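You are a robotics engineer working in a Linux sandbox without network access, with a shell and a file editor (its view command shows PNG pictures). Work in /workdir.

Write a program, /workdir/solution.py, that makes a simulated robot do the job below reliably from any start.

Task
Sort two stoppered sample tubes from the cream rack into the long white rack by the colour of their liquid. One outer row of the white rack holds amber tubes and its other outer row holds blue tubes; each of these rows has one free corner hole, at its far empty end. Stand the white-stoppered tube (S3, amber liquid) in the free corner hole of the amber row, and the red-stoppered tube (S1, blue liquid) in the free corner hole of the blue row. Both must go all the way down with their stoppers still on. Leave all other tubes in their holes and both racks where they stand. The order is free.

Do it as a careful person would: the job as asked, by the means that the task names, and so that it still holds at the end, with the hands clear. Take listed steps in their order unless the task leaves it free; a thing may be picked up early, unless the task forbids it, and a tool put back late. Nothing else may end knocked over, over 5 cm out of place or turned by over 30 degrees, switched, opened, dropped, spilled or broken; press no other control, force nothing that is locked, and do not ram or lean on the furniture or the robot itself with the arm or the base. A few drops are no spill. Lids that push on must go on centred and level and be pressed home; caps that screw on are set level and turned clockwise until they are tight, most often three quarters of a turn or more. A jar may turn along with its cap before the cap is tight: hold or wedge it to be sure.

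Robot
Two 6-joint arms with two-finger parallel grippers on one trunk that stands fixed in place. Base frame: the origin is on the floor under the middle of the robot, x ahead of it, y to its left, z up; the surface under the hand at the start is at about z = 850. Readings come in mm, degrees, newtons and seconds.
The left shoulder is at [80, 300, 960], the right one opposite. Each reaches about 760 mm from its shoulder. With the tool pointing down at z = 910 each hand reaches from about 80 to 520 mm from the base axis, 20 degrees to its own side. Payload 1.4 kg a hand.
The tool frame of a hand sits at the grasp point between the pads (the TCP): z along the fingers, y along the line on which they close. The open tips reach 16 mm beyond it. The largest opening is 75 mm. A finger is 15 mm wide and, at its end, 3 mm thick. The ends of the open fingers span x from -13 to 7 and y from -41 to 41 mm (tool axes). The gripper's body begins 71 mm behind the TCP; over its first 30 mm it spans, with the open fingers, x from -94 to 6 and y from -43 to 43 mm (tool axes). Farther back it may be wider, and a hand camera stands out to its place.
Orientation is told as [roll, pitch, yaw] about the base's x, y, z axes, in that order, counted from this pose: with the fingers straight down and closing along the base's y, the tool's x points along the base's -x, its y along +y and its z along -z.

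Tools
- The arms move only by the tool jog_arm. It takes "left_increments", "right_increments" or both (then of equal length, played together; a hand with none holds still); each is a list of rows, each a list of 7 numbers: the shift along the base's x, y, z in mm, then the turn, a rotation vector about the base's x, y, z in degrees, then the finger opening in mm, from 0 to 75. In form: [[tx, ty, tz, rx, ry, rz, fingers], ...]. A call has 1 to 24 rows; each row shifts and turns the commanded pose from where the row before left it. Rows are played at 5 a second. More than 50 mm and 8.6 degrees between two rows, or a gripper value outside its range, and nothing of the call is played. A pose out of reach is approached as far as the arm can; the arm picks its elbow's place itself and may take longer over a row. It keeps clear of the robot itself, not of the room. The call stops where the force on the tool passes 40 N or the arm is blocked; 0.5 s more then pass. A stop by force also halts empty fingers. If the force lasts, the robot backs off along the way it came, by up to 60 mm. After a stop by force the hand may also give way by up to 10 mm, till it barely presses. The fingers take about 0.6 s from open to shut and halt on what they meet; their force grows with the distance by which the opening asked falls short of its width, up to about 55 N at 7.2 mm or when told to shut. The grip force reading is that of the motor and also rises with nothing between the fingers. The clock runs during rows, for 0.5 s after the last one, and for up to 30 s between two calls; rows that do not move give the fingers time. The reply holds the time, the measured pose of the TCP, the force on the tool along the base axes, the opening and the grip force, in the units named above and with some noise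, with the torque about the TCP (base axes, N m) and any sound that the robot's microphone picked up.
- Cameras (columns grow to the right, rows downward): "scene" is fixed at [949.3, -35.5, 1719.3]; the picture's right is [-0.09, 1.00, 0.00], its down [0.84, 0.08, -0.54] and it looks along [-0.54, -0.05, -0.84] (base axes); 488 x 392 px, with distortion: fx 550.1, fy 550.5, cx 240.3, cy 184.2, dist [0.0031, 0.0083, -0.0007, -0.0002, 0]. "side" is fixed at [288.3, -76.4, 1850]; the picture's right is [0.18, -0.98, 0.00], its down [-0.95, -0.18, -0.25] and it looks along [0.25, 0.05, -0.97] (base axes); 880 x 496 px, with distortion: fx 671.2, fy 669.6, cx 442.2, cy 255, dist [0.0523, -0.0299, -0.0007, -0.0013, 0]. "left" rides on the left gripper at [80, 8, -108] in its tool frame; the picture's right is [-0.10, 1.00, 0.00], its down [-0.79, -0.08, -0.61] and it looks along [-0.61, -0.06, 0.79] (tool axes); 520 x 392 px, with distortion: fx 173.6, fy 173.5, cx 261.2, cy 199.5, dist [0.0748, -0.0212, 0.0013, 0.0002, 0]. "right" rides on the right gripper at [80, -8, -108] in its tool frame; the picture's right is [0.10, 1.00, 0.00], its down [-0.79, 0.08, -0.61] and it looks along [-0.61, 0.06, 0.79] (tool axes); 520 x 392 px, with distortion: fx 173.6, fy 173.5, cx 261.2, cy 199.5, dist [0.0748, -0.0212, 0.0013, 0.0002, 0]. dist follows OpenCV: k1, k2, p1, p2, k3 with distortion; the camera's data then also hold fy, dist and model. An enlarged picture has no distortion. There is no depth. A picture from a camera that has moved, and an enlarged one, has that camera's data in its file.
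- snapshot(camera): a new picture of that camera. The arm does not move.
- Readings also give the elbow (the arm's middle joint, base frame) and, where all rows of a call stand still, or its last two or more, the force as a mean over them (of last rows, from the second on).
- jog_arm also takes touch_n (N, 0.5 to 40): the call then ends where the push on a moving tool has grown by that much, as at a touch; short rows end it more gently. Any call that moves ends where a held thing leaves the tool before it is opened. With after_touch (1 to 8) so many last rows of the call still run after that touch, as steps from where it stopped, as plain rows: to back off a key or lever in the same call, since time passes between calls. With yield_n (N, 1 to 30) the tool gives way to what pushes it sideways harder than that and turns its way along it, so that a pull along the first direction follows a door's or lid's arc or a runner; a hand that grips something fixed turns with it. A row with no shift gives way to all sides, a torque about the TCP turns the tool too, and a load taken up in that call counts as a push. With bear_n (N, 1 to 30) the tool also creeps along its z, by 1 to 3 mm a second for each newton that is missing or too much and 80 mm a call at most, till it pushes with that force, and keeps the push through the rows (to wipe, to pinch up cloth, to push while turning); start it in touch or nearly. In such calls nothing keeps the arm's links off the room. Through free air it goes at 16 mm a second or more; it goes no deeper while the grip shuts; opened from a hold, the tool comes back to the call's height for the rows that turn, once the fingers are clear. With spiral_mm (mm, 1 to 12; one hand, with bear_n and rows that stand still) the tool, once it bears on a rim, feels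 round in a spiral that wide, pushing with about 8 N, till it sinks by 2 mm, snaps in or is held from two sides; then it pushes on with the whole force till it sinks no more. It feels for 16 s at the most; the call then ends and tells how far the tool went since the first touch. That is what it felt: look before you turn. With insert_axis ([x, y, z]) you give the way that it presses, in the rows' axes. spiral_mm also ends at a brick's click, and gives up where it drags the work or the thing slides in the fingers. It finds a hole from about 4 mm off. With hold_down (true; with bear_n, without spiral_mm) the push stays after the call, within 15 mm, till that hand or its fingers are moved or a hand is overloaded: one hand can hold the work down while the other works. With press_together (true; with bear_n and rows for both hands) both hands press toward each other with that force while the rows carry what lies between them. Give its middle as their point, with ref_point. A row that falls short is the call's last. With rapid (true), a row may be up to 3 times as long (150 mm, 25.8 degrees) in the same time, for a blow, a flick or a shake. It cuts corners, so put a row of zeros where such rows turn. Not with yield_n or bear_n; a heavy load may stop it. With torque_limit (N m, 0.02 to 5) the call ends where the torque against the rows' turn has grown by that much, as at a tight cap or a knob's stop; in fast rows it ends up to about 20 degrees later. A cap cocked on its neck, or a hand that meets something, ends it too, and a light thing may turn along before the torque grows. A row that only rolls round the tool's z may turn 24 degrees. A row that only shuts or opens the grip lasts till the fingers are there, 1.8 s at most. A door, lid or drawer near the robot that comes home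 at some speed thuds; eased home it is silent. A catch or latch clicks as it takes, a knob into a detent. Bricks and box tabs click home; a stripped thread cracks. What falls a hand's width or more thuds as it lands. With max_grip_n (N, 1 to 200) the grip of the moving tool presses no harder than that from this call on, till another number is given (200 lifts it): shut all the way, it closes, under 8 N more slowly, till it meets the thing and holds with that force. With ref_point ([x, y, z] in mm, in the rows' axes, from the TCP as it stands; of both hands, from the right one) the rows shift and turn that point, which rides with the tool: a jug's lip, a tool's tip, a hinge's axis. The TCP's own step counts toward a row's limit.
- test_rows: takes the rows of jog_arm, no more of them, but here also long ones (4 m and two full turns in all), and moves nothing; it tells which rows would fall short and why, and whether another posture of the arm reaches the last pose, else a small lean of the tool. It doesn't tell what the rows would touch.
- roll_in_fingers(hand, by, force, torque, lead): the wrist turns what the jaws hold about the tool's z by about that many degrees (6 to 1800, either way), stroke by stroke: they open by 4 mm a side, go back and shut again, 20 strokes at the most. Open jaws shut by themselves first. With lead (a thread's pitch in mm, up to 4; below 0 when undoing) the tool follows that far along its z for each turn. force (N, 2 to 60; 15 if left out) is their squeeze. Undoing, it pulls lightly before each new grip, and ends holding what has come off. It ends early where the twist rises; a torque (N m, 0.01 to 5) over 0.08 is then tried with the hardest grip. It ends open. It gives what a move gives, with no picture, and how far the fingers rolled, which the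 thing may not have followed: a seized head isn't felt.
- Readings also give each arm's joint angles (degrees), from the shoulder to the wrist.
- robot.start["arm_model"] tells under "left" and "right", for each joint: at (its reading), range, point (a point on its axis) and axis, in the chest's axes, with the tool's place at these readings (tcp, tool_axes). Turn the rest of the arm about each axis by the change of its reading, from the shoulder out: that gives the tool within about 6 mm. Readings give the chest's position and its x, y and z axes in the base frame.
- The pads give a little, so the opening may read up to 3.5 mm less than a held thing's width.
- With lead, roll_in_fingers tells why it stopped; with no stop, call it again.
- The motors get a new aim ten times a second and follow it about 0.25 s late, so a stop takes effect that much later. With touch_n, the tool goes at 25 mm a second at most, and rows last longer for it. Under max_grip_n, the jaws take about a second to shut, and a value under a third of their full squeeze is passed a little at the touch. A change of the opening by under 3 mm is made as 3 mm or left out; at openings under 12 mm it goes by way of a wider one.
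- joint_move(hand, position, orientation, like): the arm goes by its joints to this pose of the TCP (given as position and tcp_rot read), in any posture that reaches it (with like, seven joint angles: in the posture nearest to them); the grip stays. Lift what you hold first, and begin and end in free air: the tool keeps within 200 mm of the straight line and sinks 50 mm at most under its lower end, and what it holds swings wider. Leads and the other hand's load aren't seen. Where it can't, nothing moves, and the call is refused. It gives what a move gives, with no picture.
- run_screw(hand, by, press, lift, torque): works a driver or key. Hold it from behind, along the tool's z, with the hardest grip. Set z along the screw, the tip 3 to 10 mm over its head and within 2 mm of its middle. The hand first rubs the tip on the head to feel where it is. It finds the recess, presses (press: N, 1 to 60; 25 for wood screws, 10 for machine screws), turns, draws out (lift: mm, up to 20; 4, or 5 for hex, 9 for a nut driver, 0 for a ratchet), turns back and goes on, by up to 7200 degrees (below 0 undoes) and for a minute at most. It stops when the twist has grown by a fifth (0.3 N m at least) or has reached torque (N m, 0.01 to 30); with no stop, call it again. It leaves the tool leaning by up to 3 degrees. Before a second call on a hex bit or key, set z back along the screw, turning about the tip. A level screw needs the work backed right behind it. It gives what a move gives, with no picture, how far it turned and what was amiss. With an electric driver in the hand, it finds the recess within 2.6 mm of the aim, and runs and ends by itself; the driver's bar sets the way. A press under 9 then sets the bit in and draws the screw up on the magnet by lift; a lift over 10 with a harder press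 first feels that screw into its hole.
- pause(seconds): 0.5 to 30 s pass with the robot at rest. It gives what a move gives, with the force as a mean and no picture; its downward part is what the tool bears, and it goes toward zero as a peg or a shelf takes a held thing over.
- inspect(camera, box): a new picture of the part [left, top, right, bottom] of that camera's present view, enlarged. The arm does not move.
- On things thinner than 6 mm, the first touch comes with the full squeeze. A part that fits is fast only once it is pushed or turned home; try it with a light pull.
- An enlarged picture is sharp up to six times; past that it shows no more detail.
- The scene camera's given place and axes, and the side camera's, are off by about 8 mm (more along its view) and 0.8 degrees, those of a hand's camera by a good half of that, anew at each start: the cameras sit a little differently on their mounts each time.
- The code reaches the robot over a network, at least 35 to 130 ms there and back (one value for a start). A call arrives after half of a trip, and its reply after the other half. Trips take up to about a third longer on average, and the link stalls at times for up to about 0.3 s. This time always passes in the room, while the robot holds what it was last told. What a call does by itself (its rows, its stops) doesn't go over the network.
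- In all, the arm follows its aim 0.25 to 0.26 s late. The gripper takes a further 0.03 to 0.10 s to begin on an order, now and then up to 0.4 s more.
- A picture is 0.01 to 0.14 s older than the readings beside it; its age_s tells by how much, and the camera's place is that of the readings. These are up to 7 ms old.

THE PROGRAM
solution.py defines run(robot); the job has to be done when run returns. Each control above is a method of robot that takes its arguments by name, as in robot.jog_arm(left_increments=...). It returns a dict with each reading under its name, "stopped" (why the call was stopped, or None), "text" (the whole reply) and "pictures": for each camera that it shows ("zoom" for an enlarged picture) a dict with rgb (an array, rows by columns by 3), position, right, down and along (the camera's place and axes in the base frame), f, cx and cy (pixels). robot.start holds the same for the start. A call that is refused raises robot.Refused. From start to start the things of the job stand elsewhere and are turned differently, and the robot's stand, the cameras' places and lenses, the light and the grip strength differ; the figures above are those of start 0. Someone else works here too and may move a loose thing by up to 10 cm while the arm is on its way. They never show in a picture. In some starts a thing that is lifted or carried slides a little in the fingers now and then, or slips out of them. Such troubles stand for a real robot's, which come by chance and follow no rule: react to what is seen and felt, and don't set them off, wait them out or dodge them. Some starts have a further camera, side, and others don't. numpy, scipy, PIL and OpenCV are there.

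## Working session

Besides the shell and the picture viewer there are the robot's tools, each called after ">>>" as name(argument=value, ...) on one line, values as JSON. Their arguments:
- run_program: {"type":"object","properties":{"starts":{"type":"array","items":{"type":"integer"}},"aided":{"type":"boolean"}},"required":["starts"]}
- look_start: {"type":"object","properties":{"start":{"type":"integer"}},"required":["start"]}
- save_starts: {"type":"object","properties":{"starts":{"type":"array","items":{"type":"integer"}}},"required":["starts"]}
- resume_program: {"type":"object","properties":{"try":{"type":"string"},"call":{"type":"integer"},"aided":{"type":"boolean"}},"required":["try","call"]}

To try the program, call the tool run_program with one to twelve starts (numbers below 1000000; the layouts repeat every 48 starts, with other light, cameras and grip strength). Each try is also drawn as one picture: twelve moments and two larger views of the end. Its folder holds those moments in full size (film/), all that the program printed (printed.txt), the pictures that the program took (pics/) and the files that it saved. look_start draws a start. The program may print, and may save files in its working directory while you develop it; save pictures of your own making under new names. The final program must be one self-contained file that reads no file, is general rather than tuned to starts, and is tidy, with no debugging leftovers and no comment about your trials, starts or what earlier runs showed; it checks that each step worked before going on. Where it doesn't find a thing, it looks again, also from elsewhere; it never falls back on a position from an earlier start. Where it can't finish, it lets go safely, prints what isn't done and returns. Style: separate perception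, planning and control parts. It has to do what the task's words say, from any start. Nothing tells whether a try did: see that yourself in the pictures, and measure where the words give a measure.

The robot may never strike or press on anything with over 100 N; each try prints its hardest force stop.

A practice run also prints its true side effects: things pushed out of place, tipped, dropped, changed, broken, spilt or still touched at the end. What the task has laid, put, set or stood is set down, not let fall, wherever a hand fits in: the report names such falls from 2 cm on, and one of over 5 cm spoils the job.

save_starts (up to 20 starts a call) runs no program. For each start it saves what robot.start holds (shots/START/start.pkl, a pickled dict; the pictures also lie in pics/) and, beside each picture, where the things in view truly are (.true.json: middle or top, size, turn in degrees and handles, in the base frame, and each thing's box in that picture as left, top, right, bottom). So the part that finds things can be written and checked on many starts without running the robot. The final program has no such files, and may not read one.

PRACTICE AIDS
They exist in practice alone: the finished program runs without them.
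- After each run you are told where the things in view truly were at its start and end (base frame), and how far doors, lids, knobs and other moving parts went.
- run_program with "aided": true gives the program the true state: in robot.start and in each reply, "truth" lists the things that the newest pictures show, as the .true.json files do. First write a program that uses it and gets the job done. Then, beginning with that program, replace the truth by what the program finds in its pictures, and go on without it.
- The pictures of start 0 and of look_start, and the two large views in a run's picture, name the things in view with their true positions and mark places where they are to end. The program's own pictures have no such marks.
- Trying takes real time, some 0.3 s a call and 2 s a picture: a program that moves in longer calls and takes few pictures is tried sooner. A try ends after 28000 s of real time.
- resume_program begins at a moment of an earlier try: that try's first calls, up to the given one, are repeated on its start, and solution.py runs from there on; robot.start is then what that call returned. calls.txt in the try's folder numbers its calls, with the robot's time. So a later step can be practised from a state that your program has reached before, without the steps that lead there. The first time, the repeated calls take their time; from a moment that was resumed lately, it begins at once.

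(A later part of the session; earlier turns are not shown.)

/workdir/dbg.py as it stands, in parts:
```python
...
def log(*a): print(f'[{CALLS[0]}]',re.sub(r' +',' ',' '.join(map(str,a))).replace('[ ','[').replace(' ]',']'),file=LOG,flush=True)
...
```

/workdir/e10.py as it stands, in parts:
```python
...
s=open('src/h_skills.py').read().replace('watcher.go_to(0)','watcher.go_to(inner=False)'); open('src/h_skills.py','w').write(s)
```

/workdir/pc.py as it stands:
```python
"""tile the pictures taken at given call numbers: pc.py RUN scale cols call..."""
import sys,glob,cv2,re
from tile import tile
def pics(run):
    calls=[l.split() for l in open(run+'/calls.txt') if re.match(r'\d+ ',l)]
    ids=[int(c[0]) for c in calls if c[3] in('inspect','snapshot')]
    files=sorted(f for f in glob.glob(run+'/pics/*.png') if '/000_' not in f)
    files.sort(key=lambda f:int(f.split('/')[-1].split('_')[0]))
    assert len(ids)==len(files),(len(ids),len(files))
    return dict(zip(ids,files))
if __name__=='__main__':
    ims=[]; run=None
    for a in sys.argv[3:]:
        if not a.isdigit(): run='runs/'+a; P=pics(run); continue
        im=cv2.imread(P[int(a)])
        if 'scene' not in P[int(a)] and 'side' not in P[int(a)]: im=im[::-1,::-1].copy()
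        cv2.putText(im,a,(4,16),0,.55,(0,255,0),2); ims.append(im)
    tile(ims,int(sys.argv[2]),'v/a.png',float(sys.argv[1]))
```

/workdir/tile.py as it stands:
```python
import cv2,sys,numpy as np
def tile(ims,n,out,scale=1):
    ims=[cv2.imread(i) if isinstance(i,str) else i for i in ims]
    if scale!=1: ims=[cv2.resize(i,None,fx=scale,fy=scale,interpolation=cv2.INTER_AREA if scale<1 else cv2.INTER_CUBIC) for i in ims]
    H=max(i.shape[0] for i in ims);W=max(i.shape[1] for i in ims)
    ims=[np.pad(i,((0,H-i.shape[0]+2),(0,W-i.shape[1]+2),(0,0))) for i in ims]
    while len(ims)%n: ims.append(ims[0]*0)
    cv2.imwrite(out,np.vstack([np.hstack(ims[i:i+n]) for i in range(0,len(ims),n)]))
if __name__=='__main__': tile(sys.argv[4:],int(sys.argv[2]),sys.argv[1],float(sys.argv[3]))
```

View /workdir/v/a.png

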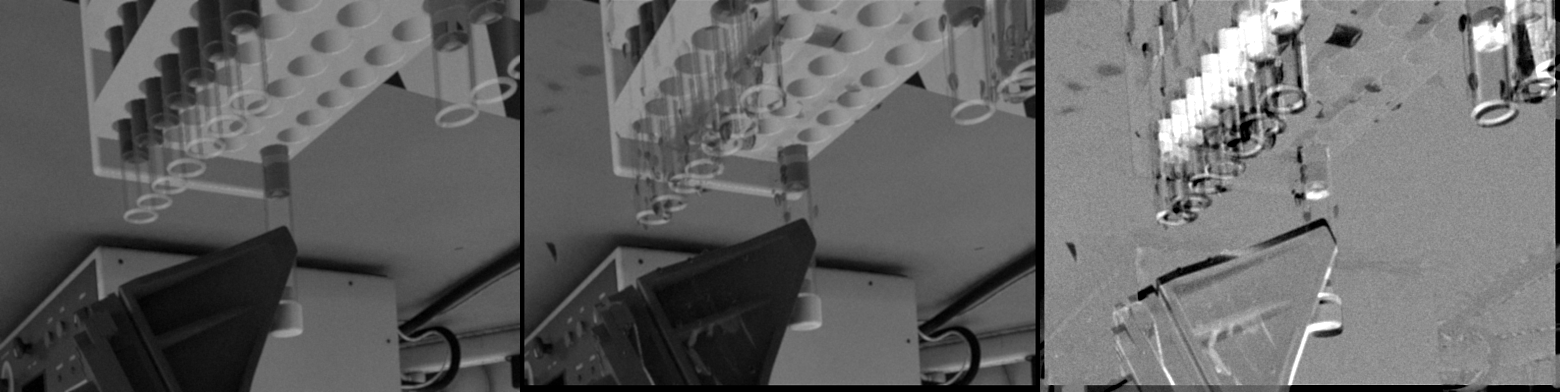

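```bash
cd /workdir && cat > t29.py <<'E'
import glob,re,numpy as np,sys
np.set_printoptions(precision=2,suppress=True,linewidth=150)
R=[]
num=lambda s:np.array(s.split(),float)
for f in sum((sorted(glob.glob(f'runs/{b}_*/log.txt')) for b in sys.argv[1:]),[]):
    last=None; side=None
    for l in open(f):
        if 'placing' in l: side=l.split()[2]
        m=re.search(r' M (\S+) (.) dz (\S+) z (\S+) off \[(.*?)\] g \[(.*?)\] tip \[(.*?)\] aim \[(.*?)\].* sp (-?\d+)',l)
        if not m:
            if '>>' in l: last=None
            continue
        cur=dict(rise=float(m[1]),g=m[2]=='g',dz=float(m[3]),z=float(m[4]),off=num(m[5]),tip=num(m[7]),aim=num(m[8]),sp=int(m[9]))
        if last and cur['g'] and cur['rise']<0 and cur['z']<12 and 'start19' not in f: R.append((*(last['off']-cur['aim']),*(cur['off']-cur['aim']),cur['rise'],cur['sp'],cur['z'],*(cur['tip']-cur['off'])))
        last=cur
R=np.array(R); print(len(R)); n=np.hypot(R[:,0],R[:,1])
for lo,hi in ((0,.25),(.25,.45),(.45,.65),(.65,.9),(.9,1.3),(1.3,3)):
    k=(n>=lo)&(n<hi); r=R[k]
    print(lo,hi,len(r),'slope',np.array([(r[:,i]*r[:,2+i]).sum()/(r[:,i]**2).sum() for i in (0,1)]),'rms next',np.sqrt((r[:,2:4]**2).mean(0)),'mean',r[:,2:4].mean(0))
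for lo,hi in ((-2.3,0),(-4,-2.3),(-7,-4)):
    r=R[(R[:,4]>=lo)&(R[:,4]<hi)]; print('rise',lo,hi,len(r),np.sqrt((r[:,2:4]**2).mean(0)),r[:,2:4].mean(0))
for lo,hi in ((0,25),(25,60),(60,110),(110,300)):
    r=R[(R[:,5]>=lo)&(R[:,5]<hi)]; print('spare',lo,hi,len(r),np.sqrt((r[:,2:4]**2).mean(0)),r[:,2:4].mean(0))
for lo,hi in ((-10,0),(-20,-10),(-30,-20),(-40,-30),(-50,-40),(-70,-50)):
    r=R[(R[:,6]>=lo)&(R[:,6]<hi)]; print('z',lo,hi,len(r),np.sqrt((r[:,2:4]**2).mean(0)),'tip-off',r[:,7:9].mean(0),r[:,7:9].std(0))
E
python t29.py 053 054; python t29.py 050 | head -7; grep -h GRIP runs/05[0-4]_*/log.txt | awk '{print int($4)}' | sort -n | uniq -c | tr '\n' ' '; head -c 600 shots/0/pics/000_scene.true.json
```

```text
405
0 0.25 59 slope [-0.12  1.35] rms next [0.44 0.42] mean [-0.05  0.01]
0.25 0.45 98 slope [0.49 0.27] rms next [0.44 0.48] mean [0.06 0.01]
0.45 0.65 110 slope [-0.01 -0.3 ] rms next [0.48 0.52] mean [0.01 0.06]
0.65 0.9 69 slope [ 0.1  -0.42] rms next [0.37 0.56] mean [0.05 0.05]
0.9 1.3 51 slope [ 0.  -0.2] rms next [0.63 0.71] mean [ 0.01 -0.03]
1.3 3 18 slope [ 0.1  -0.26] rms next [0.56 0.63] mean [0.07 0.09]
rise -2.3 0 131 [0.48 0.48] [ 0.04 -0.02]
rise -4 -2.3 98 [0.49 0.63] [0.02 0.13]
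rise -7 -4 176 [0.47 0.52] [0.01 0.01]
spare 0 25 72 [0.55 0.71] [-0.06  0.04]
spare 25 60 110 [0.45 0.54] [0.01 0.06]
spare 60 110 99 [0.43 0.42] [-0.  0.]
spare 110 300 124 [0.48 0.51] [0.1  0.01]
z -10 0 94 [0.51 0.56] tip-off [-0.15 -0.11] [0.27 0.28]
z -20 -10 41 [0.41 0.41] tip-off [-0.31 -0.18] [0.37 0.38]
z -30 -20 42 [0.48 0.56] tip-off [-0.33 -0.14] [0.34 0.38]
z -40 -30 77 [0.42 0.52] tip-off [-0.34 -0.06] [0.47 0.26]
z -50 -40 52 [0.55 0.57] tip-off [-0.32 -0.07] [0.53 0.27]
z -70 -50 26 [0.43 0.39] tip-off [-0.35 -0.16] [0.41 0.25]
378
0 0.25 44 slope [-0.    1.24] rms next [0.5  0.57] mean [ 0.16 -0.13]
0.25 0.45 84 slope [0.43 0.54] rms next [0.4  0.49] mean [0.03 0.15]
0.45 0.65 93 slope [0.12 0.16] rms next [0.52 0.57] mean [ 0.1  -0.06]
0.65 0.9 56 slope [0.22 0.15] rms next [0.6  0.56] mean [ 0.01 -0.02]
0.9 1.3 76 slope [0.28 0.32] rms next [0.53 0.65] mean [-0.05  0.08]
1.3 3 18 slope [ 0.32 -0.08] rms next [0.87 0.59] mean [0.14 0.12]
      1 4      14 5      11 6      24 7      11 8      20 9      16 10       5 11       3 16       3 17       7 18      11 19       7 20       1 22       1 23       1 24 {"time_s": 0.0, "things": [{"name": "sample tube", "centre": [487.0, 111.0, 905.0], "size": [12.0, 12.0, 100.0], "yaw": -90.0, "tilt": 1, "foot_top_z": [855.0, 955.0], "box": [352, 212, 364, 237]}, {"name": "white rack back row hole 15", "top": [697.0, -249.0, 887.0], "size": [14.0, 14.0], "yaw": -90.0}, {"name": "sample tube", "centre": [487.0, 163.0, 905.0], "size": [12.0, 12.0, 100.0], "yaw": -90.0, "tilt": 1, "foot_top_z": [855.0, 955.0], "box": [383, 213, 395, 239]}, {"name": "white rack front row hole 1", "top": [631.0, -37.0, 887.0], "size": [14.0, 14.0], "yaw": -90.0}, {"name": "tube s
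```

```bash
cd /workdir && sed -n '/FORCE/,$p' runs/054_start37/log.txt | cut -c1-170 | head -24; grep "placing\|swing\|held" runs/054_start37/log.txt | cut -c1-60 | awk '/held/{printf "%s ",$3; next}{print}' | cut -c1-200; grep -h "placing" runs/054_start{5,27}/log.txt
```

```text
[455] FORCE lean 2.6
[462]  tube [0.] 0.0 moved tip [-0. -0. -0.] top [-0. -0. -0.]
[462]  tube [54. 60.] 0.42 moved tip [0.8 -1. 0.2] top [0.6 -1.1 0.2]
[462]  tri True pad moved [0. -1.2 0.4] lean [-0.2 -0.] pitch 93.6 
[464]  tube [40.] 0.0 moved tip [-0.2 0. -12.3] top [-2.5 0.2 -12.3]
[464]  tube [40.] 0.0 moved tip [0. -0. 0.6] top [0.1 -0. 0.6]
[464] standing None
[464] << let_go None
[467] l white [0.83] grip pt [-297.9 345.8 244.9] pitch 67.0 lead [1.9 0.8 -4.7] w 26.4 spare 19 
[467] << place None
[470] r white [0.51, 0.78] grip pt [-242.3 11.1 184.6] pitch 44.5 lead [2.2 0. -7.7] w 26.4 spare 26 place [785.5 -56.8 855.3] tilt [-3.4 0.6 0.]
[471]  tube [56.] 0.0 moved tip [-0. -0.1 0.5] top [-0.3 -1.1 0.5]
[471]  tube [26.] 0.0 moved tip [0.1 0.1 6.7] top [0.8 0.6 6.7]
[471] standing (array([-0. , -0.1, 0.5]), array([-0.1, -0.6]))
[474] real 1192
66.5 [63] placing left 55 p86 a16 now 66 spare 19 rel 14
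[63] >> swing
66.7 66.8 67.0 67.2 67.3 67.2 67.1 67.0 67.1 68.6 73.2 77.8 83.0 84.8 86.4 86.7 [112] << swing None
86.8 [132] placing left 43 p87 a16 now 87 spare 18 rel 13
81.3 [274] placing right 129 p94 a0 now 81 spare 9 rel 36
[274] >> swing
80.9 80.9 80.8 80.9 80.6 80.9 82.0 84.9 89.7 93.3 93.3 [311] << swing None
93.3 [345] placing right 103 p93 a0 now 93 spare 13 rel 36
[67] placing right 48 p86 a0 now 79 spare 18 rel 3
[134] placing right 49 p87 a0 now 87 spare 12 rel 2
[267] placing right 117 p92 a0 now 74 spare 9 rel 33
[69] placing left 57 p88 a16 now 66 spare 20 rel 13
[138] placing left 46 p88 a16 now 88 spare 16 rel 12
[273] placing right 147 p96 a0 now 81 spare 7 rel 38
[337] placing right 128 p94 a0 now 94 spare 7 rel 36
```

```bash
cd /workdir && python pc.py 1 3 054_start37 458 461 464
```

```text
(no output)
```

View /workdir/v/a.png

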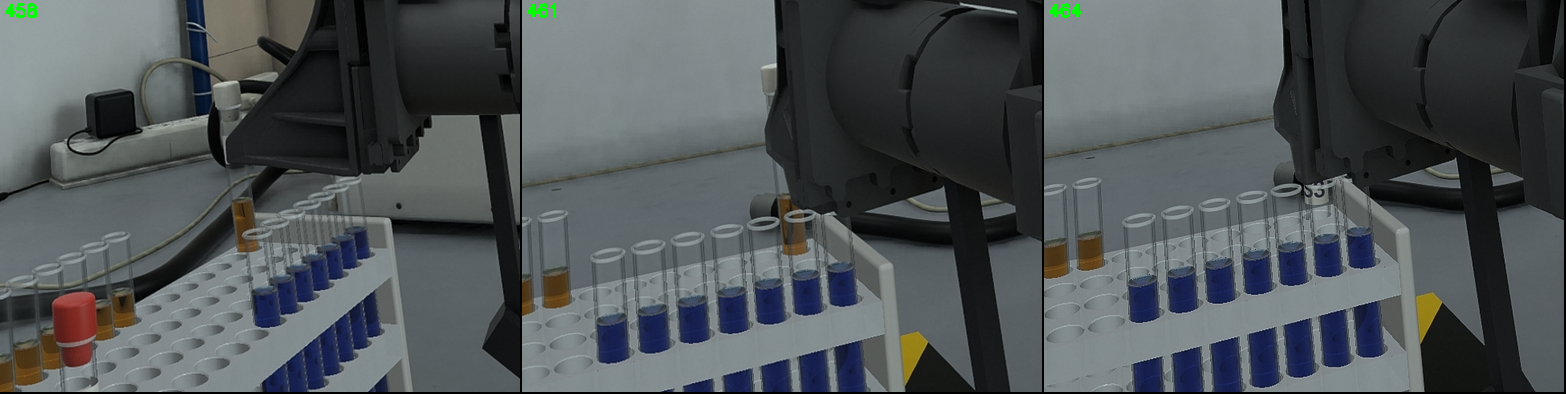

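```bash
cd /workdir && cat expr.py | head -40; cat x_play.py | head -30; cat mk.sh
```

```text
import time, numpy as np, cv2
def run(robot):
    out=open('log.txt','w')
    def look(tag,r,dt):
        z=robot.inspect(camera='left',box=[100,0,360,196])
        im=z['pictures']['zoom']['rgb']; cv2.imwrite(f'z_{tag}.png',im[::-1,::-1,::-1])
        s=robot.snapshot(camera='scene')
        tr=[(x['name'][:7],x.get('centre',x.get('top')),x.get('tilt')) for x in s.get('truth',[]) if x['name'][:5] in('sampl','white') and x.get('centre',x.get('top'))[0]>500]
        print(tag,round(dt,1),r['time_s'],r['left_position'],r['left_tcp_rot'],r['left_wrist_force'],r['left_gripper_width'],tr,file=out,flush=True)
    for k,row in enumerate([[0,0,-8],[0,0,-4],[0,0,-4],[0,0,-8],[0,0,-8]]):
        t=time.time(); r=robot.jog_arm(left_increments=[row+[0,0,0,0]]); dt=time.time()-t
        look(k,r,dt)
        if dt>12: break

def run(robot):
    np.set_printoptions(precision=2,suppress=True,linewidth=200)
    out=open('log.txt','w')
    for side in ('left','right'):
        a=Arm(robot,side); ch=a.chain
        a.go(frame(None, 30 * UP) @ a.command, frame(tool_rotation(25, 0), a.command[:3, 3] + 140 * UP))
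        for reach,pitch in ((560,70),(760,80)):
            pose=ch.within_reach(frame(tool_rotation(pitch,0),ch.base+(reach,0,1120)),28)
            a.go(frame(tool_rotation(pitch,0),ch.base+(470,0,1125)),pose)
            aim=a.joints+a.slack
            amp=np.radians([1.2,2.6,1.6,1.5,1.5,1.5])
            res=[]
            for k,(sign,n) in enumerate(((-1,12),(1,12),(-1,12),(1,24),(-1,24))):
                path=[aim+sign*amp*t for t in np.arange(0,n+1)/n]
                P=[ch.pose(q) for q in path]
                rows=[[*map(float,d[:3]),*map(float,np.degrees(d[3:])),75.] for d in (difference(y,x) for x,y in zip(P,P[1:]))]
                a.read(robot.jog_arm(**{side+'_increments':rows},yield_n=30)); aim=path[-1]
                res.append(aim-a.joints)
            q=a.joints.copy(); a.read(robot.pause(seconds=3)); creep=a.joints-q
            res=np.degrees(res)
            print(side[0],reach,(res[1]-res[0])/2,(res[1]-res[2])/2,(res[3]-res[4])/2,'creep',np.degrees(creep),file=out,flush=True)
            a.slack=-JOINT_PLAY
        a.go(frame(tool_rotation(70,0),ch.base+(470,0,1125)))
#!/bin/bash
cd /workdir; cat src/[a-z]_*.py $@ > solution.py; python3 -m py_compile solution.py
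```

```bash
cd /workdir; wc -l src/*.py dbg.py x_catch.py; cat dbg.py; cat x_catch.py; cat src/g_hand.py
```

```text
   74 src/a_geometry.py
  170 src/b_models.py
  449 src/c_perception.py
  100 src/d_kinematics.py
  179 src/e_planner.py
   93 src/f_control.py
  229 src/g_hand.py
  244 src/h_skills.py
  173 src/i_job.py
   81 dbg.py
   10 x_catch.py
 1802 total


# ---- development logging
import pickle,time,traceback,functools
np.set_printoptions(precision=1,suppress=True,linewidth=200)
LOG=open('log.txt','w'); T0=time.time(); DATA=[]; CALLS=[0]; LAST={}
import re
def log(*a): print(f'[{CALLS[0]}]',re.sub(r' +',' ',' '.join(map(str,a))).replace('[ ','[').replace(' ]',']'),file=LOG,flush=True)
def wrap(owner,name,after):
    old=getattr(owner,name) if isinstance(owner,type) else globals()[name]
    @functools.wraps(old)
    def new(*a,**k):
        r=old(*a,**k); after(r,*a,**k); return r
    setattr(owner,name,new) if isinstance(owner,type) else globals().__setitem__(name,new)
def announce(name):
    old=globals()[name]
    def new(*a,**k):
        log('>>',name); CUR['slot']=next((x for x in a if isinstance(x,Slot)),CUR['slot']); r=old(*a,**k); log('<<',name,r); return r
    globals()[name]=new
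CUR={'slot':None}; BAD=[]
for n in ('pick','align','place','swing','lay_down'): announce(n)
for n in ('hover','descend','draw_out','let_go'): wrap(Pilot,n,lambda r,*a,n=n,**k:log('<<',n,r))
wrap(None,'fit_rack',lambda r,*a,**k:LAST.setdefault('s',[]).append(round(float(r[1]),2)))
wrap(None,'follow_rack',lambda r,*a,**k:LAST.setdefault('f',[]).append(int(100*r[1])))
def state(h):
    s=CUR['slot']; o=''
    if s:
        if h.held is None:
            T=h.tool(); e=apply(T,GRIP_POINT)-slot_point(h.places,s,s.rack.seat); o=f'grip pt {turn(-np.radians(h.chain.bearing(T[:3,3]))*UP)@e} pitch {np.degrees(np.arccos(-T[2,2])):.1f}'
        else:
            T=inverse(h.places[s.rack])@h.tool()@h.held; o=f'tip {T[:3,3]-np.r_[s.hole,s.rack.top]} lean {np.degrees(T[:2,2])}'
    return o+f' lead {difference(h.command,h.pose)[:3]} w {h.width} spare {h.chain.spare_reach(h.command):.0f}'
wrap(Hand,'locate',lambda r,h,rack,wide=False,least=0:(LAST.pop('s',None) if LAST.get('post') else log(h.side[0],rack.name,LAST.pop('s',None),state(h),(f'place {h.places[rack][:3,3]} tilt {np.degrees(turn_vector(h.tilt))}' if wide else ''))))
_fa=Pilot.step
def _step(p,rise,aim=(0,0),gain=1.0,pace=CREEP_PACE):
    h,slot=p.hand,p.slot; p0=h.pose[2,3]; LAST.pop('f',None); _fa(p,rise,aim,gain,pace)
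    _,o,l=p.misalignment(); T=h.tube_in(slot.rack)
    log('M' if slot.rack.name=='white' else 'C',f'{rise:.1f}','g' if gain else '-',f'dz {h.pose[2,3]-p0:.1f} z {T[2,3]-slot.rack.top:.1f}','off',o,'g',apply(T,72*UP)[:2]-slot.hole,'tip',T[:2,3]-slot.hole,'aim',np.array(aim),'in',inverse(h.held)[:3,3],f'sp {h.chain.spare_reach(h.pose):.0f}',LAST.get('tf'),np.array(LAST.pop('f',[])))
Pilot.step=_step
wrap(TubeFit,'best',lambda r,f:LAST.update(tf=np.array(r[1])*100//1))
wrap(TubeFit,'best',lambda r,f:log('  tube',100*np.array(r[1])//1,round(r[2],2),'moved tip',apply(inverse(f.pivot)@r[0],0*UP)-apply(inverse(f.pivot)@f.start,0*UP),'top',apply(inverse(f.pivot)@r[0],100*UP)-apply(inverse(f.pivot)@f.start,100*UP)))
wrap(Hand,'calibrate',lambda r,h:log('mount',h.side,r,h.mount[:3,3]))
wrap(Arm,'grip',lambda r,h:log('GRIP',h.width,h.squeeze))
wrap(None,'search_rack',lambda r,robot,cam,whole,models:log('search',cam,models[0].name,LAST.pop('s',None),None if r[1] is None else ((whole.pose@r[2])[:3,3],np.degrees(turn_vector((whole.pose@r[2])[:3,:3])))))
wrap(None,'best_model',lambda r,*a:log('models',LAST.pop('s',None)))
wrap(None,'read_rack',lambda r,*a:log('contents',np.array(r[0]).tolist(),{k:np.array(v).tolist() for k,v in r[1].items()}))
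wrap(None,'find_standing',lambda r,s,rack,hole,*a:log('standing',None if r is None else (r[:3,3]-np.r_[hole,rack.seat],np.degrees(r[:2,2]))))
_he=hole_evidence; EV=[]
def hole_evidence(*a):
    r=_he(*a); EV.append(r)
    if len(EV)==12: log('glass',[round(float(e[0]),2) for e in EV]); EV.clear()
    return r
wrap(None,'plan_transfer',lambda r,h,*a:log('plan',h.side,f'{r.cost:.0f}',r.stance[1:]))
wrap(None,'plan_placing',lambda r,h,s:log('placing',h.side,f'{r.cost:.0f} p{r.pitch:.0f} a{r.aside} now {pitch_of(h.held):.0f} spare',round(h.chain.spare_reach(h.unlevelled(carry_pose(h.chain,slot_point(h.places,s,109),swung(h.held,r.pitch),r.aside)))),'rel',round(release_height(h,s,swung(h.held,r.pitch),r.aside))))
wrap(Hand,'measure_tube',lambda r,h,afresh=False:log('held',f'{pitch_of(h.held):.1f}',inverse(h.held)[:3,3],'z',round(h.pose[2,3]),h.width,h.squeeze))
wrap(Trouble,'__init__',lambda r,s,*a:log('TROUBLE',*a,LAST.pop('s',None)))
_tr=Hand.triangulate
def _tri(h,w,doubt=1.2):
    a=h.tube_in(w.slot.rack); LAST['post']=1
    try: r=_tr(h,w,doubt)
    finally: LAST['post']=0
    b=h.tube_in(w.slot.rack); log('  tri',r,'pad moved',apply(b,80*UP)-apply(a,80*UP),'lean',np.degrees(b[:2,2]-a[:2,2]),f'pitch {pitch_of(h.held):.1f}',(state(h) if doubt>2 else '')); return r
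Hand.triangulate=_tri
class Proxy:
    def __init__(s,robot): s._r=robot; s.start=robot.start; s.Refused=robot.Refused
    def __getattr__(s,n):
        def call(**k):
            if len(BAD)>1 or CALLS[0]>900: raise SystemError('blow-up?')
            CALLS[0]+=1; t=time.time(); r=getattr(s._r,n)(**k)
            LAST.update({h:r.get(h+'_wrist_force') for h in ('left','right')}); LAST['truth']=r.get('truth')
            if n=='jog_arm' and time.time()-t>20+4*len(k.get('left_increments') or k.get('right_increments'))*.2: log('SLOW',time.time()-t); BAD.append(1)
            if r.get('stopped'): log('STOPPED',r['stopped'])
            for line in r['text'].splitlines():
                if any(w in line for w in ('sound','thud','click','heard','short')): log('TEXT',line[:200])
            return r
        return call
_run=run
def run(robot):
    try: _run(Proxy(robot))
    except Exception: log(traceback.format_exc()[-700:]); print(traceback.format_exc()[-120:])
    log('real',round(time.time()-T0))


_lg=Pilot.let_go
def _let_go(p):
    h=p.hand
    if p.height()>p.rack.guide-LEDGE+4:
        a=np.random.default_rng(CALLS[0]).uniform(0,6.3); log('FORCE lean',round(a,1))
        h.ease(0*UP,np.radians(2.6)*np.array([np.cos(a),np.sin(a),0]),slot_point(h.places,p.slot,p.rack.top-4),by_wrist=True,spare=LEAST_SPARE); p.observe()
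    _lg(p)
Pilot.let_go=_let_go


class Hand(Arm):
    """An arm that steers by its camera.

    The motors read a pose that is some way off, so each hand keeps its own places for the racks,
    and the tilt that sets the racks upright in its pictures.
    """

    def __init__(self, robot, side):
        super().__init__(robot, side)
        self.lens = View(robot.start["pictures"][side])
        self.mount = self.given_mount = inverse(self.pose) @ self.lens.pose
        self.camera_y = self.mount[1, 3]
        self.tilt = np.eye(3)
        self.places = {}
        self.colour = None      # the sample in the fingers
        self.held = None        # and its pose on the tool

    def tool(self):
        return frame(self.tilt @ self.pose[:3, :3], self.pose[:3, 3])

    def camera(self):
        return self.tool() @ self.mount

    def tool_in(self, rack):
        """The tool's pose in a rack's frame."""
        return inverse(self.places[rack]) @ self.tool()

    def tube_in(self, rack):
        """The held tube's pose in a rack's frame."""
        return self.tool_in(rack) @ self.held

    def take_in(self, view):
        """Takes the tool's pose from a picture's data, since an arm at rest may still creep."""
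        self.pose = view.pose @ inverse(self.given_mount)
        return view

    def zoom(self, points, margin=8.0):
        return self.take_in(enlarge(self.robot, self.side, self.lens, points, margin))

    def snapshot(self):
        return self.take_in(View(self.robot.snapshot(camera=self.side)["pictures"][self.side]))

    def expected(self, rack):
        """A rack's pose in the camera's frame, by what was last seen of it and the arm's moves since."""
        return inverse(self.camera()) @ self.places[rack]

    def calibrate(self):
        """Finds where the camera sits on the tool; the fingers have to be open before something light."""
        tips = [[FINGER_EDGE, side * 42, z] for side in (-1, 1) for z in (-25, FINGER_REACH + 8)]
        mount = find_mount(self.zoom(apply(inverse(self.mount), tips)), self.mount, self.width)
        if mount is not None:
            self.mount = mount
        return mount is not None

    def note(self, rack, seen):
        """Takes in that the rack has this pose in the camera's frame."""
        self.tilt = turn_onto((self.pose @ self.mount @ seen)[:3, 2], UP)
        self.places[rack] = self.camera() @ seen

    def in_sight(self, rack, pose):
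        """The points on a rack's edges that the camera has in view."""
        points = apply(pose, rack.edges[:, :3])
        return points[self.lens.inside(self.lens.pixels(points), -20)]

    def locate(self, rack, wide=False, least=FAIR_FIT):
        """Finds a rack near where it is expected; returns the picture and the rack's pose in it."""
        expected, fits = self.expected(rack), []
        for swing in (0.2,) if wide else (0.0, 0.12):
            pose = fit_rack(self.snapshot(), rack, expected, swing)[0] if swing else expected
            points = self.in_sight(rack, pose)
            if len(points) < 60:
                continue
            if wide:
                points = np.r_[points, apply(pose, np.insert(rack.holes.reshape(-1, 2), 2, rack.seat + 115, axis=1))]
            view = self.zoom(points)
            for search in (0.03, 0.08):
                fits.append((*fit_rack(view, rack, pose, search), view))
                if fits[-1][1] > GOOD_FIT:
                    break
            if fits[-1][1] > GOOD_FIT:
                break
        pose, score, view = max(fits, key=lambda fit: fit[1], default=(None, 0, None))
        if score < least:
            raise Trouble(f"the {self.side} camera doesn't see the {rack.name} rack where it should be")
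        self.note(rack, pose)
        return view, pose

    def follow(self, view, rack, least=WEAK_FIT):
        """Follows a rack in a picture that was taken after a short move; False if the rack doesn't show in it."""
        pose, score = follow_rack(view, rack, self.expected(rack))
        if score > least:
            self.note(rack, pose)
        return score > least

    def track(self, rack, least=WEAK_FIT):
        """As follow, in a new picture; where the rack doesn't show, the motors' readings have to do."""
        points = self.in_sight(rack, self.expected(rack))
        return self.follow(self.zoom(points) if len(points) else self.snapshot(), rack, least)

    def fit_tube(self, parts, spread, least=FAIR_FIT):
        """Finds how the tube lies in the fingers, from a picture of each of these stretches of it."""
        if not self.holding():
            raise Trouble("the tube has left the fingers")
        in_camera = inverse(self.mount) @ self.held
        sights = [(self.zoom(apply(in_camera, np.outer(part, UP)), 4.0), self.mount) for part in parts]
        held = self.held
        for _ in range(3):
            start, axis = held, held[:3, 2]
            across = unit(np.cross((0, 1, 0), axis))
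            pivot = frame(np.c_[across, np.cross(axis, across), axis], apply(start, PAD_LEVEL * UP))
            held, edges, _ = TubeFit(sights, self.colour, start, pivot, (*spread, 0.001)).best()
            if abs(pitch_of(held) - pitch_of(start)) < 1.0:
                break
        if np.mean(edges) < least or min(edges) < 0.3:
            return False
        self.held = held
        return True

    def measure_tube(self, afresh=False):
        """Measures the held tube by its two ends, after a view of all of it if it may lie far off."""
        ends = ((75, 118), (-14, 30)), (1.2, 0.5, 1.0, 0.005, 0.05)
        if not afresh and self.fit_tube(*ends, least=GOOD_FIT):
            return
        if not (self.fit_tube(((-35, 130),), (2.0, 1.0, 5.0, 0.025, 0.25)) and self.fit_tube(*ends)):
            raise Trouble("the tube doesn't show between the fingers")

    def sight(self, rack, points):
        """An enlarged picture of points in a rack's frame, and the camera's pose in that frame."""
        return self.zoom(apply(self.expected(rack), points), 4.0), inverse(self.expected(rack))

    def cover(self, rack):
        """A test for which points, in a rack's frame, that rack and these fingers hide from an eye."""
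        def hidden(points, eye):
            return rack.hidden(points, eye) | behind_fingers(apply(to_tool, points), apply(to_tool, eye), self.width)

        to_tool = inverse(self.tool_in(rack))
        return hidden

    def fit_held(self, rack, sights, shift, slide, lean):
        """The held tube's pose in a rack's frame by these sights, if it may be this far off; None if it doesn't show."""
        tube, spread = self.tube_in(rack), (shift, shift, slide, lean, lean, 0.001)
        pivot = tube @ frame(None, PAD_LEVEL * UP)
        tube, edges, _ = TubeFit(sights, self.colour, tube, pivot, spread, self.cover(rack)).best()
        return tube if edges[0] > 0.25 and min(edges) > 0.15 else None

    def cross_check(self, watcher):
        """Measures the held tube with this hand's camera, which sees the rack, and the watcher's."""
        rack = watcher.slot.rack
        ends = apply(self.tube_in(rack), TUBE_ENDS)
        sights = [watcher.sight(ends), self.sight(rack, ends)]
        tube = self.fit_held(rack, sights, 1.0, 1.5, 0.02 if ends[0, 2] > rack.top - 8 else 0.008)
        if tube is not None:
            self.held = inverse(self.tool_in(rack)) @ tube
        return tube is not None

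    def triangulate(self, watcher, doubt=1.2):
        """Finds the rack, which this hand's camera doesn't see, by where the watcher sees the held tube at it."""
        rack = watcher.slot.rack
        ends, before = apply(self.tube_in(rack), TUBE_ENDS), self.tool_in(rack)
        view, camera = watcher.sight(ends)
        watcher.go_to(not watcher.inner)
        sights = [watcher.sight(ends)]
        tube = self.fit_held(rack, [self.sight(rack, ends)], 0.3, 1.5, 0.012)
        if tube is not None:
            self.held = inverse(self.tool_in(rack)) @ tube
        sights.append((view, self.tool_in(rack) @ inverse(before) @ camera))    # the arm may have crept meanwhile
        tube, expected = self.fit_held(rack, sights, doubt, doubt + 0.5, 0.015 + 0.003 * doubt), self.tube_in(rack)
        if tube is not None:
            lean = turn_onto(tube[:3, 2], expected[:3, 2]) if tube[2, 3] > rack.top else np.eye(3)
            shift = apply(expected, PAD_LEVEL * UP) - lean @ apply(tube, PAD_LEVEL * UP)
            self.note(rack, self.expected(rack) @ frame(lean, shift))
            self.held = inverse(self.tool_in(rack)) @ tube
        return tube is not None

    def unlevelled(self, pose):
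        """What the motors would read in a pose."""
        return frame(self.tilt.T @ pose[:3, :3], pose[:3, 3])

    def as_read(self, pose):
        """What to command for a pose, drawn well into the arm's reach since a stretched arm sways."""
        return self.chain.within_reach(self.unlevelled(pose))

    def travel(self, pose):
        """Goes to a pose by way of a height at which nothing is in the way."""
        pose = self.as_read(pose)
        ends = [frame(end[:3, :3], (*end[:2, 3], max(end[2, 3], TRAVEL_Z))) for end in (self.command, pose)]
        self.go(*map(self.chain.within_reach, ends), pose)

    def look_at(self, slot, aside=0.0):
        """Goes to where the camera has a slot's rack in full view, and finds the rack."""
        distance, dip = (280.0, 43.0) if self.holding() else (250.0, 35.0)
        self.travel(look_pose(self.chain, slot_point(self.places, slot, slot.rack.top), distance, dip, aside))
        return self.locate(slot.rack, wide=True)

    def approach(self, pose, gain=1.0, pace=8.0):
        """Moves by what lies between the tool, as it was last seen, and a pose."""
        error = gain * difference(pose, self.tool())
        self.ease(error[:3], error[3:] * (np.abs(error[3:]).max() > 0.008), pace=pace)


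class Watcher:
    """The free hand, looking at a slot from the side. To see in depth it has a second post, nearer the other arm."""

    def __init__(self, hand, worker, slot):
        self.hand, self.worker, self.slot, self.inner = hand, worker, slot, False
        hand.travel(self.post())
        hand.locate(slot.rack, wide=True)

    def post(self):
        point = slot_point(self.hand.places, self.slot, self.slot.rack.top + 20)
        if self.inner:
            return plan_post(self.hand.chain, point, range(16, -12, -4), self.worker.tool()[:3, 2])
        return plan_post(self.hand.chain, point, range(-26, 0, 4), point - self.worker.chain.base)

    def go_to(self, inner):
        if inner != self.inner:
            self.inner = inner
            self.hand.go(self.hand.as_read(self.post()))
            self.hand.locate(self.slot.rack)

    def sight(self, points):
        """A picture of points in the rack's frame and of the holes round the slot, and the camera's pose in that frame."""
        hand, (rack, hole) = self.hand, self.slot
        near = rack.edges[np.linalg.norm(rack.edges[:, :3] - (*hole, rack.top), axis=1) < 45, :3]
        view = hand.zoom(apply(hand.expected(rack), np.r_[points, near]))
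        hand.follow(view, rack)
        return view, inverse(hand.expected(rack))
```

```bash
cd /workdir; cat src/h_skills.py
```

```text
def pick(hand, stance, slot, colour):
    """Takes a tube by its glass, just under the stopper."""
    def goal(height):
        bottom = slot_point(hand.places, slot, slot.rack.seat + height)
        return grip_pose(hand.chain, bottom, stance.pitch, stance.aside)

    def settle(height, sideways, upward, gain):
        for _ in range(8):
            error = difference(goal(height), hand.tool())[:3]
            if np.hypot(*error[:2]) < sideways and abs(error[2]) < upward:
                return
            hand.ease(gain * error, pace=4.0)
            hand.locate(slot.rack)
        if np.linalg.norm(error) > 2 * np.hypot(sideways, upward):
            raise Trouble("the hand doesn't come to rest at the tube")

    hand.opening = 44.0
    hand.go(hand.as_read(dipped(goal(72), stance.pitch - 66)))
    hand.locate(slot.rack)
    hand.approach(goal(52))
    hand.locate(slot.rack)
    settle(48, 3.0, 8.0, 0.9)
    hand.opening = PICK_OPENING
    for height in (32, 16, 6):
        hand.approach(goal(height))
        hand.locate(slot.rack)
    lower = 0.0
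    for attempt, least in enumerate(LEAST_SQUEEZES, 1):
        settle(-lower, 1.4, 1.8, 0.75)
        hand.grip()
        if GLASS_WIDTHS[0] < hand.width < GLASS_WIDTHS[1] and least < hand.squeeze < MOST_SQUEEZE:
            break
        if hand.width > GLASS_WIDTHS[1] and hand.squeeze > LEAST_SQUEEZES[-1]:  # the pads are on the stopper
            lower = 4.0
        hand.set_opening(PICK_OPENING - 1.2 * attempt % 3)      # how hard the jaws land depends on where they start
        hand.locate(slot.rack)
    else:
        raise Trouble("the fingers don't close lightly on the glass")
    hand.track(slot.rack)
    hand.colour = colour
    hand.held = inverse(hand.tool()) @ frame(None, slot_point(hand.places, slot, slot.rack.seat))


def beyond(error, slack):
    """What is left of an error that is worth correcting."""
    return error * np.clip(np.linalg.norm(error) / slack - 0.5, 0, 1)


class Pilot:
    """Steers a held tube along the axis of a slot, in small steps and by sight.

    In a hole the tube gives way by pivoting in the fingers, so it is steered as it would lie if it were free.
    """

    def __init__(self, hand, slot, watcher=None, aside=0.0):
        self.hand, self.slot, self.rack, self.watcher, self.aside = hand, slot, slot.rack, watcher, aside
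        self.free_axis = hand.held[:3, 2]
        self.misses = 0

    def height(self):
        """Of the tube's bottom over the table."""
        return self.hand.tube_in(self.rack)[2, 3]

    def lowest(self):
        """The least height at which the hand still fits in."""
        return self.rack.seat + release_height(self.hand, self.slot, self.hand.held, self.aside)

    def misalignment(self):
        """The tube's point at the rack's plates (on the tool), its offset from the hole's axis, and the lean."""
        hand, rack = self.hand, self.rack
        plate = rack.top if self.height() > rack.guide + 12 else rack.guide
        point = apply(hand.held, PAD_LEVEL * UP) + (max(plate - self.height(), LEDGE) - PAD_LEVEL) * self.free_axis
        tool = hand.tool_in(rack)
        return point, apply(tool, point)[:2] - self.slot.hole, np.cross(UP, tool[:3, :3] @ self.free_axis)

    def observe(self):
        if not self.hand.holding():
            raise Trouble("the tube has left the fingers")
        sees_rack = self.hand.track(self.rack, FAIR_FIT if self.watcher else WEAK_FIT)
        if self.watcher:
            measure = self.hand.cross_check if sees_rack else self.hand.triangulate
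            self.misses = 0 if measure(self.watcher) else self.misses + 1
            if self.misses > 2 or (self.misses and self.height() > self.rack.top - LEDGE - 2):
                raise Trouble("the tube isn't made out at its hole")
        if self.height() > self.rack.top:
            self.free_axis = self.hand.held[:3, 2]

    def step(self, rise, aim=(0, 0), gain=1.0, pace=CREEP_PACE):
        """One slow step along the axis, which also takes out a part of the misalignment."""
        point, offset, lean = self.misalignment()
        to_base = self.hand.places[self.rack][:3, :3]
        shift = to_base @ np.r_[0.7 * gain * beyond(aim - offset, 0.4), rise]
        spin = -0.5 * gain * to_base @ beyond(lean, 0.005)
        self.hand.ease(shift, spin, apply(self.hand.tool(), point), pace, np.linalg.norm(offset) < 4, LEAST_SPARE)
        self.observe()

    def draw_out(self, step, pace=CREEP_PACE):
        """Eases the tube up till it is clear of the hole."""
        for _ in range(30):
            if self.height() > self.rack.top + 4:
                return
            self.step(step, pace=pace)
        raise Trouble("the tube doesn't come out of its hole")

    def hover(self):
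        """Eases the tube down to the hole's mouth."""
        self.observe()
        for _ in range(16):
            gap, off = self.height() - self.rack.top, np.linalg.norm(self.misalignment()[1])
            if gap < 3.5 and off < 1.5:
                return
            self.step(-0.3 * (gap - 6) if gap < 10 and off > 1.5 else -min(0.4 * gap + 0.5, 6))
        raise Trouble("the tube doesn't come to rest over its hole")

    def descend(self, centre, plate=-np.inf):
        """Eases the tube's ledge past a plate, or else the tube as far down as the hand fits; False if it sticks."""
        lag = waited = catches = 0      # how far the command has gone on without the tube; steps spent on centring it
        for _ in range(45):
            height, offset = self.height(), self.misalignment()[1]
            gap, end = height + LEDGE - plate, max(plate - LEDGE - 3.8, self.lowest())
            if height < end + 2.0:
                return True
            if lag > (5.5 if gap < 1.5 else 9):
                if gap > 1.5 or catches == 6:
                    break
                centre.note(offset, WALL_PLAY, BOTTOM_PLAY)
                rise, waited, catches = lag + 3.0, 0, catches + 1
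            elif -0.5 < gap < 4 and lag < 1.5 and waited < 2 and np.linalg.norm(centre.aim() - offset) > 0.7:
                rise, waited = 0.0, waited + 1
            else:
                rise = -min(np.clip(gap / 2.2, 2.2, 6), 0.6 * (height - end) + 0.8)
            self.step(rise, centre.aim(), gain=float(lag < 1.5))
            lag = 0 if height - self.height() > 0.8 or rise > 0 else lag - rise
        return False

    def insert(self):
        """Eases the tube from the hole's mouth through both plates; False if it sticks on the way."""
        centre = HoleCentre()
        for plate in (self.rack.top, self.rack.guide):
            if not self.descend(centre, plate):
                return False
            centre = HoleCentre(centre.aim())
        with contextlib.suppress(Trouble):      # from here on the plates guide it to its seat
            self.descend(centre)
        return True

    def caught(self):
        """Whether the tube, which has been let go, is seen to stand on the rim of the guide plate's hole."""
        sight = self.watcher.sight(slot_ends(self.slot))
        tube = find_standing(sight, *self.slot, self.hand.colour, self.hand.cover(self.rack))
        return tube is not None and tube[2, 3] > (self.rack.seat + self.rack.guide) / 2

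    def let_go(self):
        """Opens the fingers. A tube that then catches on the guide plate is taken again and set straight."""
        hand, ledge = self.hand, self.rack.guide - LEDGE
        hand.set_opening(RELEASE_OPENING)
        for _ in range(4):
            if self.height() < ledge - 3.5 or not self.caught():
                break
            with contextlib.suppress(Trouble):
                hand.grip()
                hand.held = hand.held @ frame(None, (ledge - self.height()) * UP)
                hand.triangulate(self.watcher, 4.0)
                self.observe()
                self.free_axis = hand.held[:3, 2]
                for _ in range(3):
                    self.step(0.0)
            hand.set_opening(RELEASE_OPENING)
        hand.colour = hand.held = None


def swing(hand, rack, pitch):
    """Pivots the held tube between the pads, by easing its bottom onto the table, to stand upright at this pitch."""
    hand.travel(plan_table_spot(hand, rack, max(pitch_of(hand.held) - 50, 30)))
    for _ in range(30):
        left = pitch - pitch_of(hand.held)
        if left < 1.0 or hand.pose[2, 3] < hand.places[rack][2, 3] + 20:
            break
        across = hand.tool()[:3, :3] @ unit(np.cross((0, 1, 0), hand.held[:3, 2]))
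        hand.ease(min(1.3 * left, 6.0) * across, pace=1.5)
        hand.measure_tube()
    hand.rise(20.0)
    hand.measure_tube()


def align(hand, watcher, aside):
    """Brings the held tube upright over a hole, by way of a pose from which the camera sees more of the rack."""
    def goal(height):
        return carry_pose(hand.chain, slot_point(hand.places, slot, slot.rack.top + height), hand.held, aside)

    slot = watcher.slot
    hand.go(hand.as_read(dipped(goal(62), max(pitch_of(hand.held) - 62, 12), 55.0)))
    hand.locate(slot.rack)
    hand.measure_tube()
    for height in (50, 36, 24):
        hand.approach(goal(height))
        try:
            hand.locate(slot.rack, least=GOOD_FIT)
        except Trouble:     # the rack lies under the camera's view
            if not hand.triangulate(watcher, height / 8):
                raise


def place(hand, other, slot):
    """Stands the held tube in a slot, with the other hand watching, and backs away."""
    hand.look_at(slot)
    hand.measure_tube(afresh=True)
    watcher = Watcher(other, hand, slot)
    stance = plan_placing(hand, slot)
    for _ in range(3):
        if stance.pitch > pitch_of(hand.held) + 3:
            watcher.go_to(inner=False)
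            swing(hand, slot.rack, stance.pitch)
            hand.look_at(slot)
        align(hand, watcher, stance.aside)
        better = plan_placing(hand, slot)       # only here does it show how far the arm truly reaches
        if better.pitch < pitch_of(hand.held) + 3:
            break
        stance = better
    else:
        raise Trouble(f"the {hand.side} hand doesn't reach the hole")
    pilot = Pilot(hand, slot, watcher, stance.aside)
    for _ in range(3):
        pilot.hover()
        if pilot.insert():
            break
        pilot.draw_out(6.0)
        pilot.step(12.0, pace=3.0)
    else:
        raise Trouble("the tube sticks in its hole")
    pilot.let_go()
    hand.rise(45.0)
    watcher.go_to(inner=False)


def lay_down(hand, rack):
    """Lays the held tube on a free spot of the table."""
    hand.travel(plan_table_spot(hand, rack, max(pitch_of(hand.held) - 88, 0)))
    hand.ease(-20.0 * UP, pace=2.5)
    hand.set_opening(RELEASE_OPENING)
    hand.colour = hand.held = None
    hand.rise(60.0)
```

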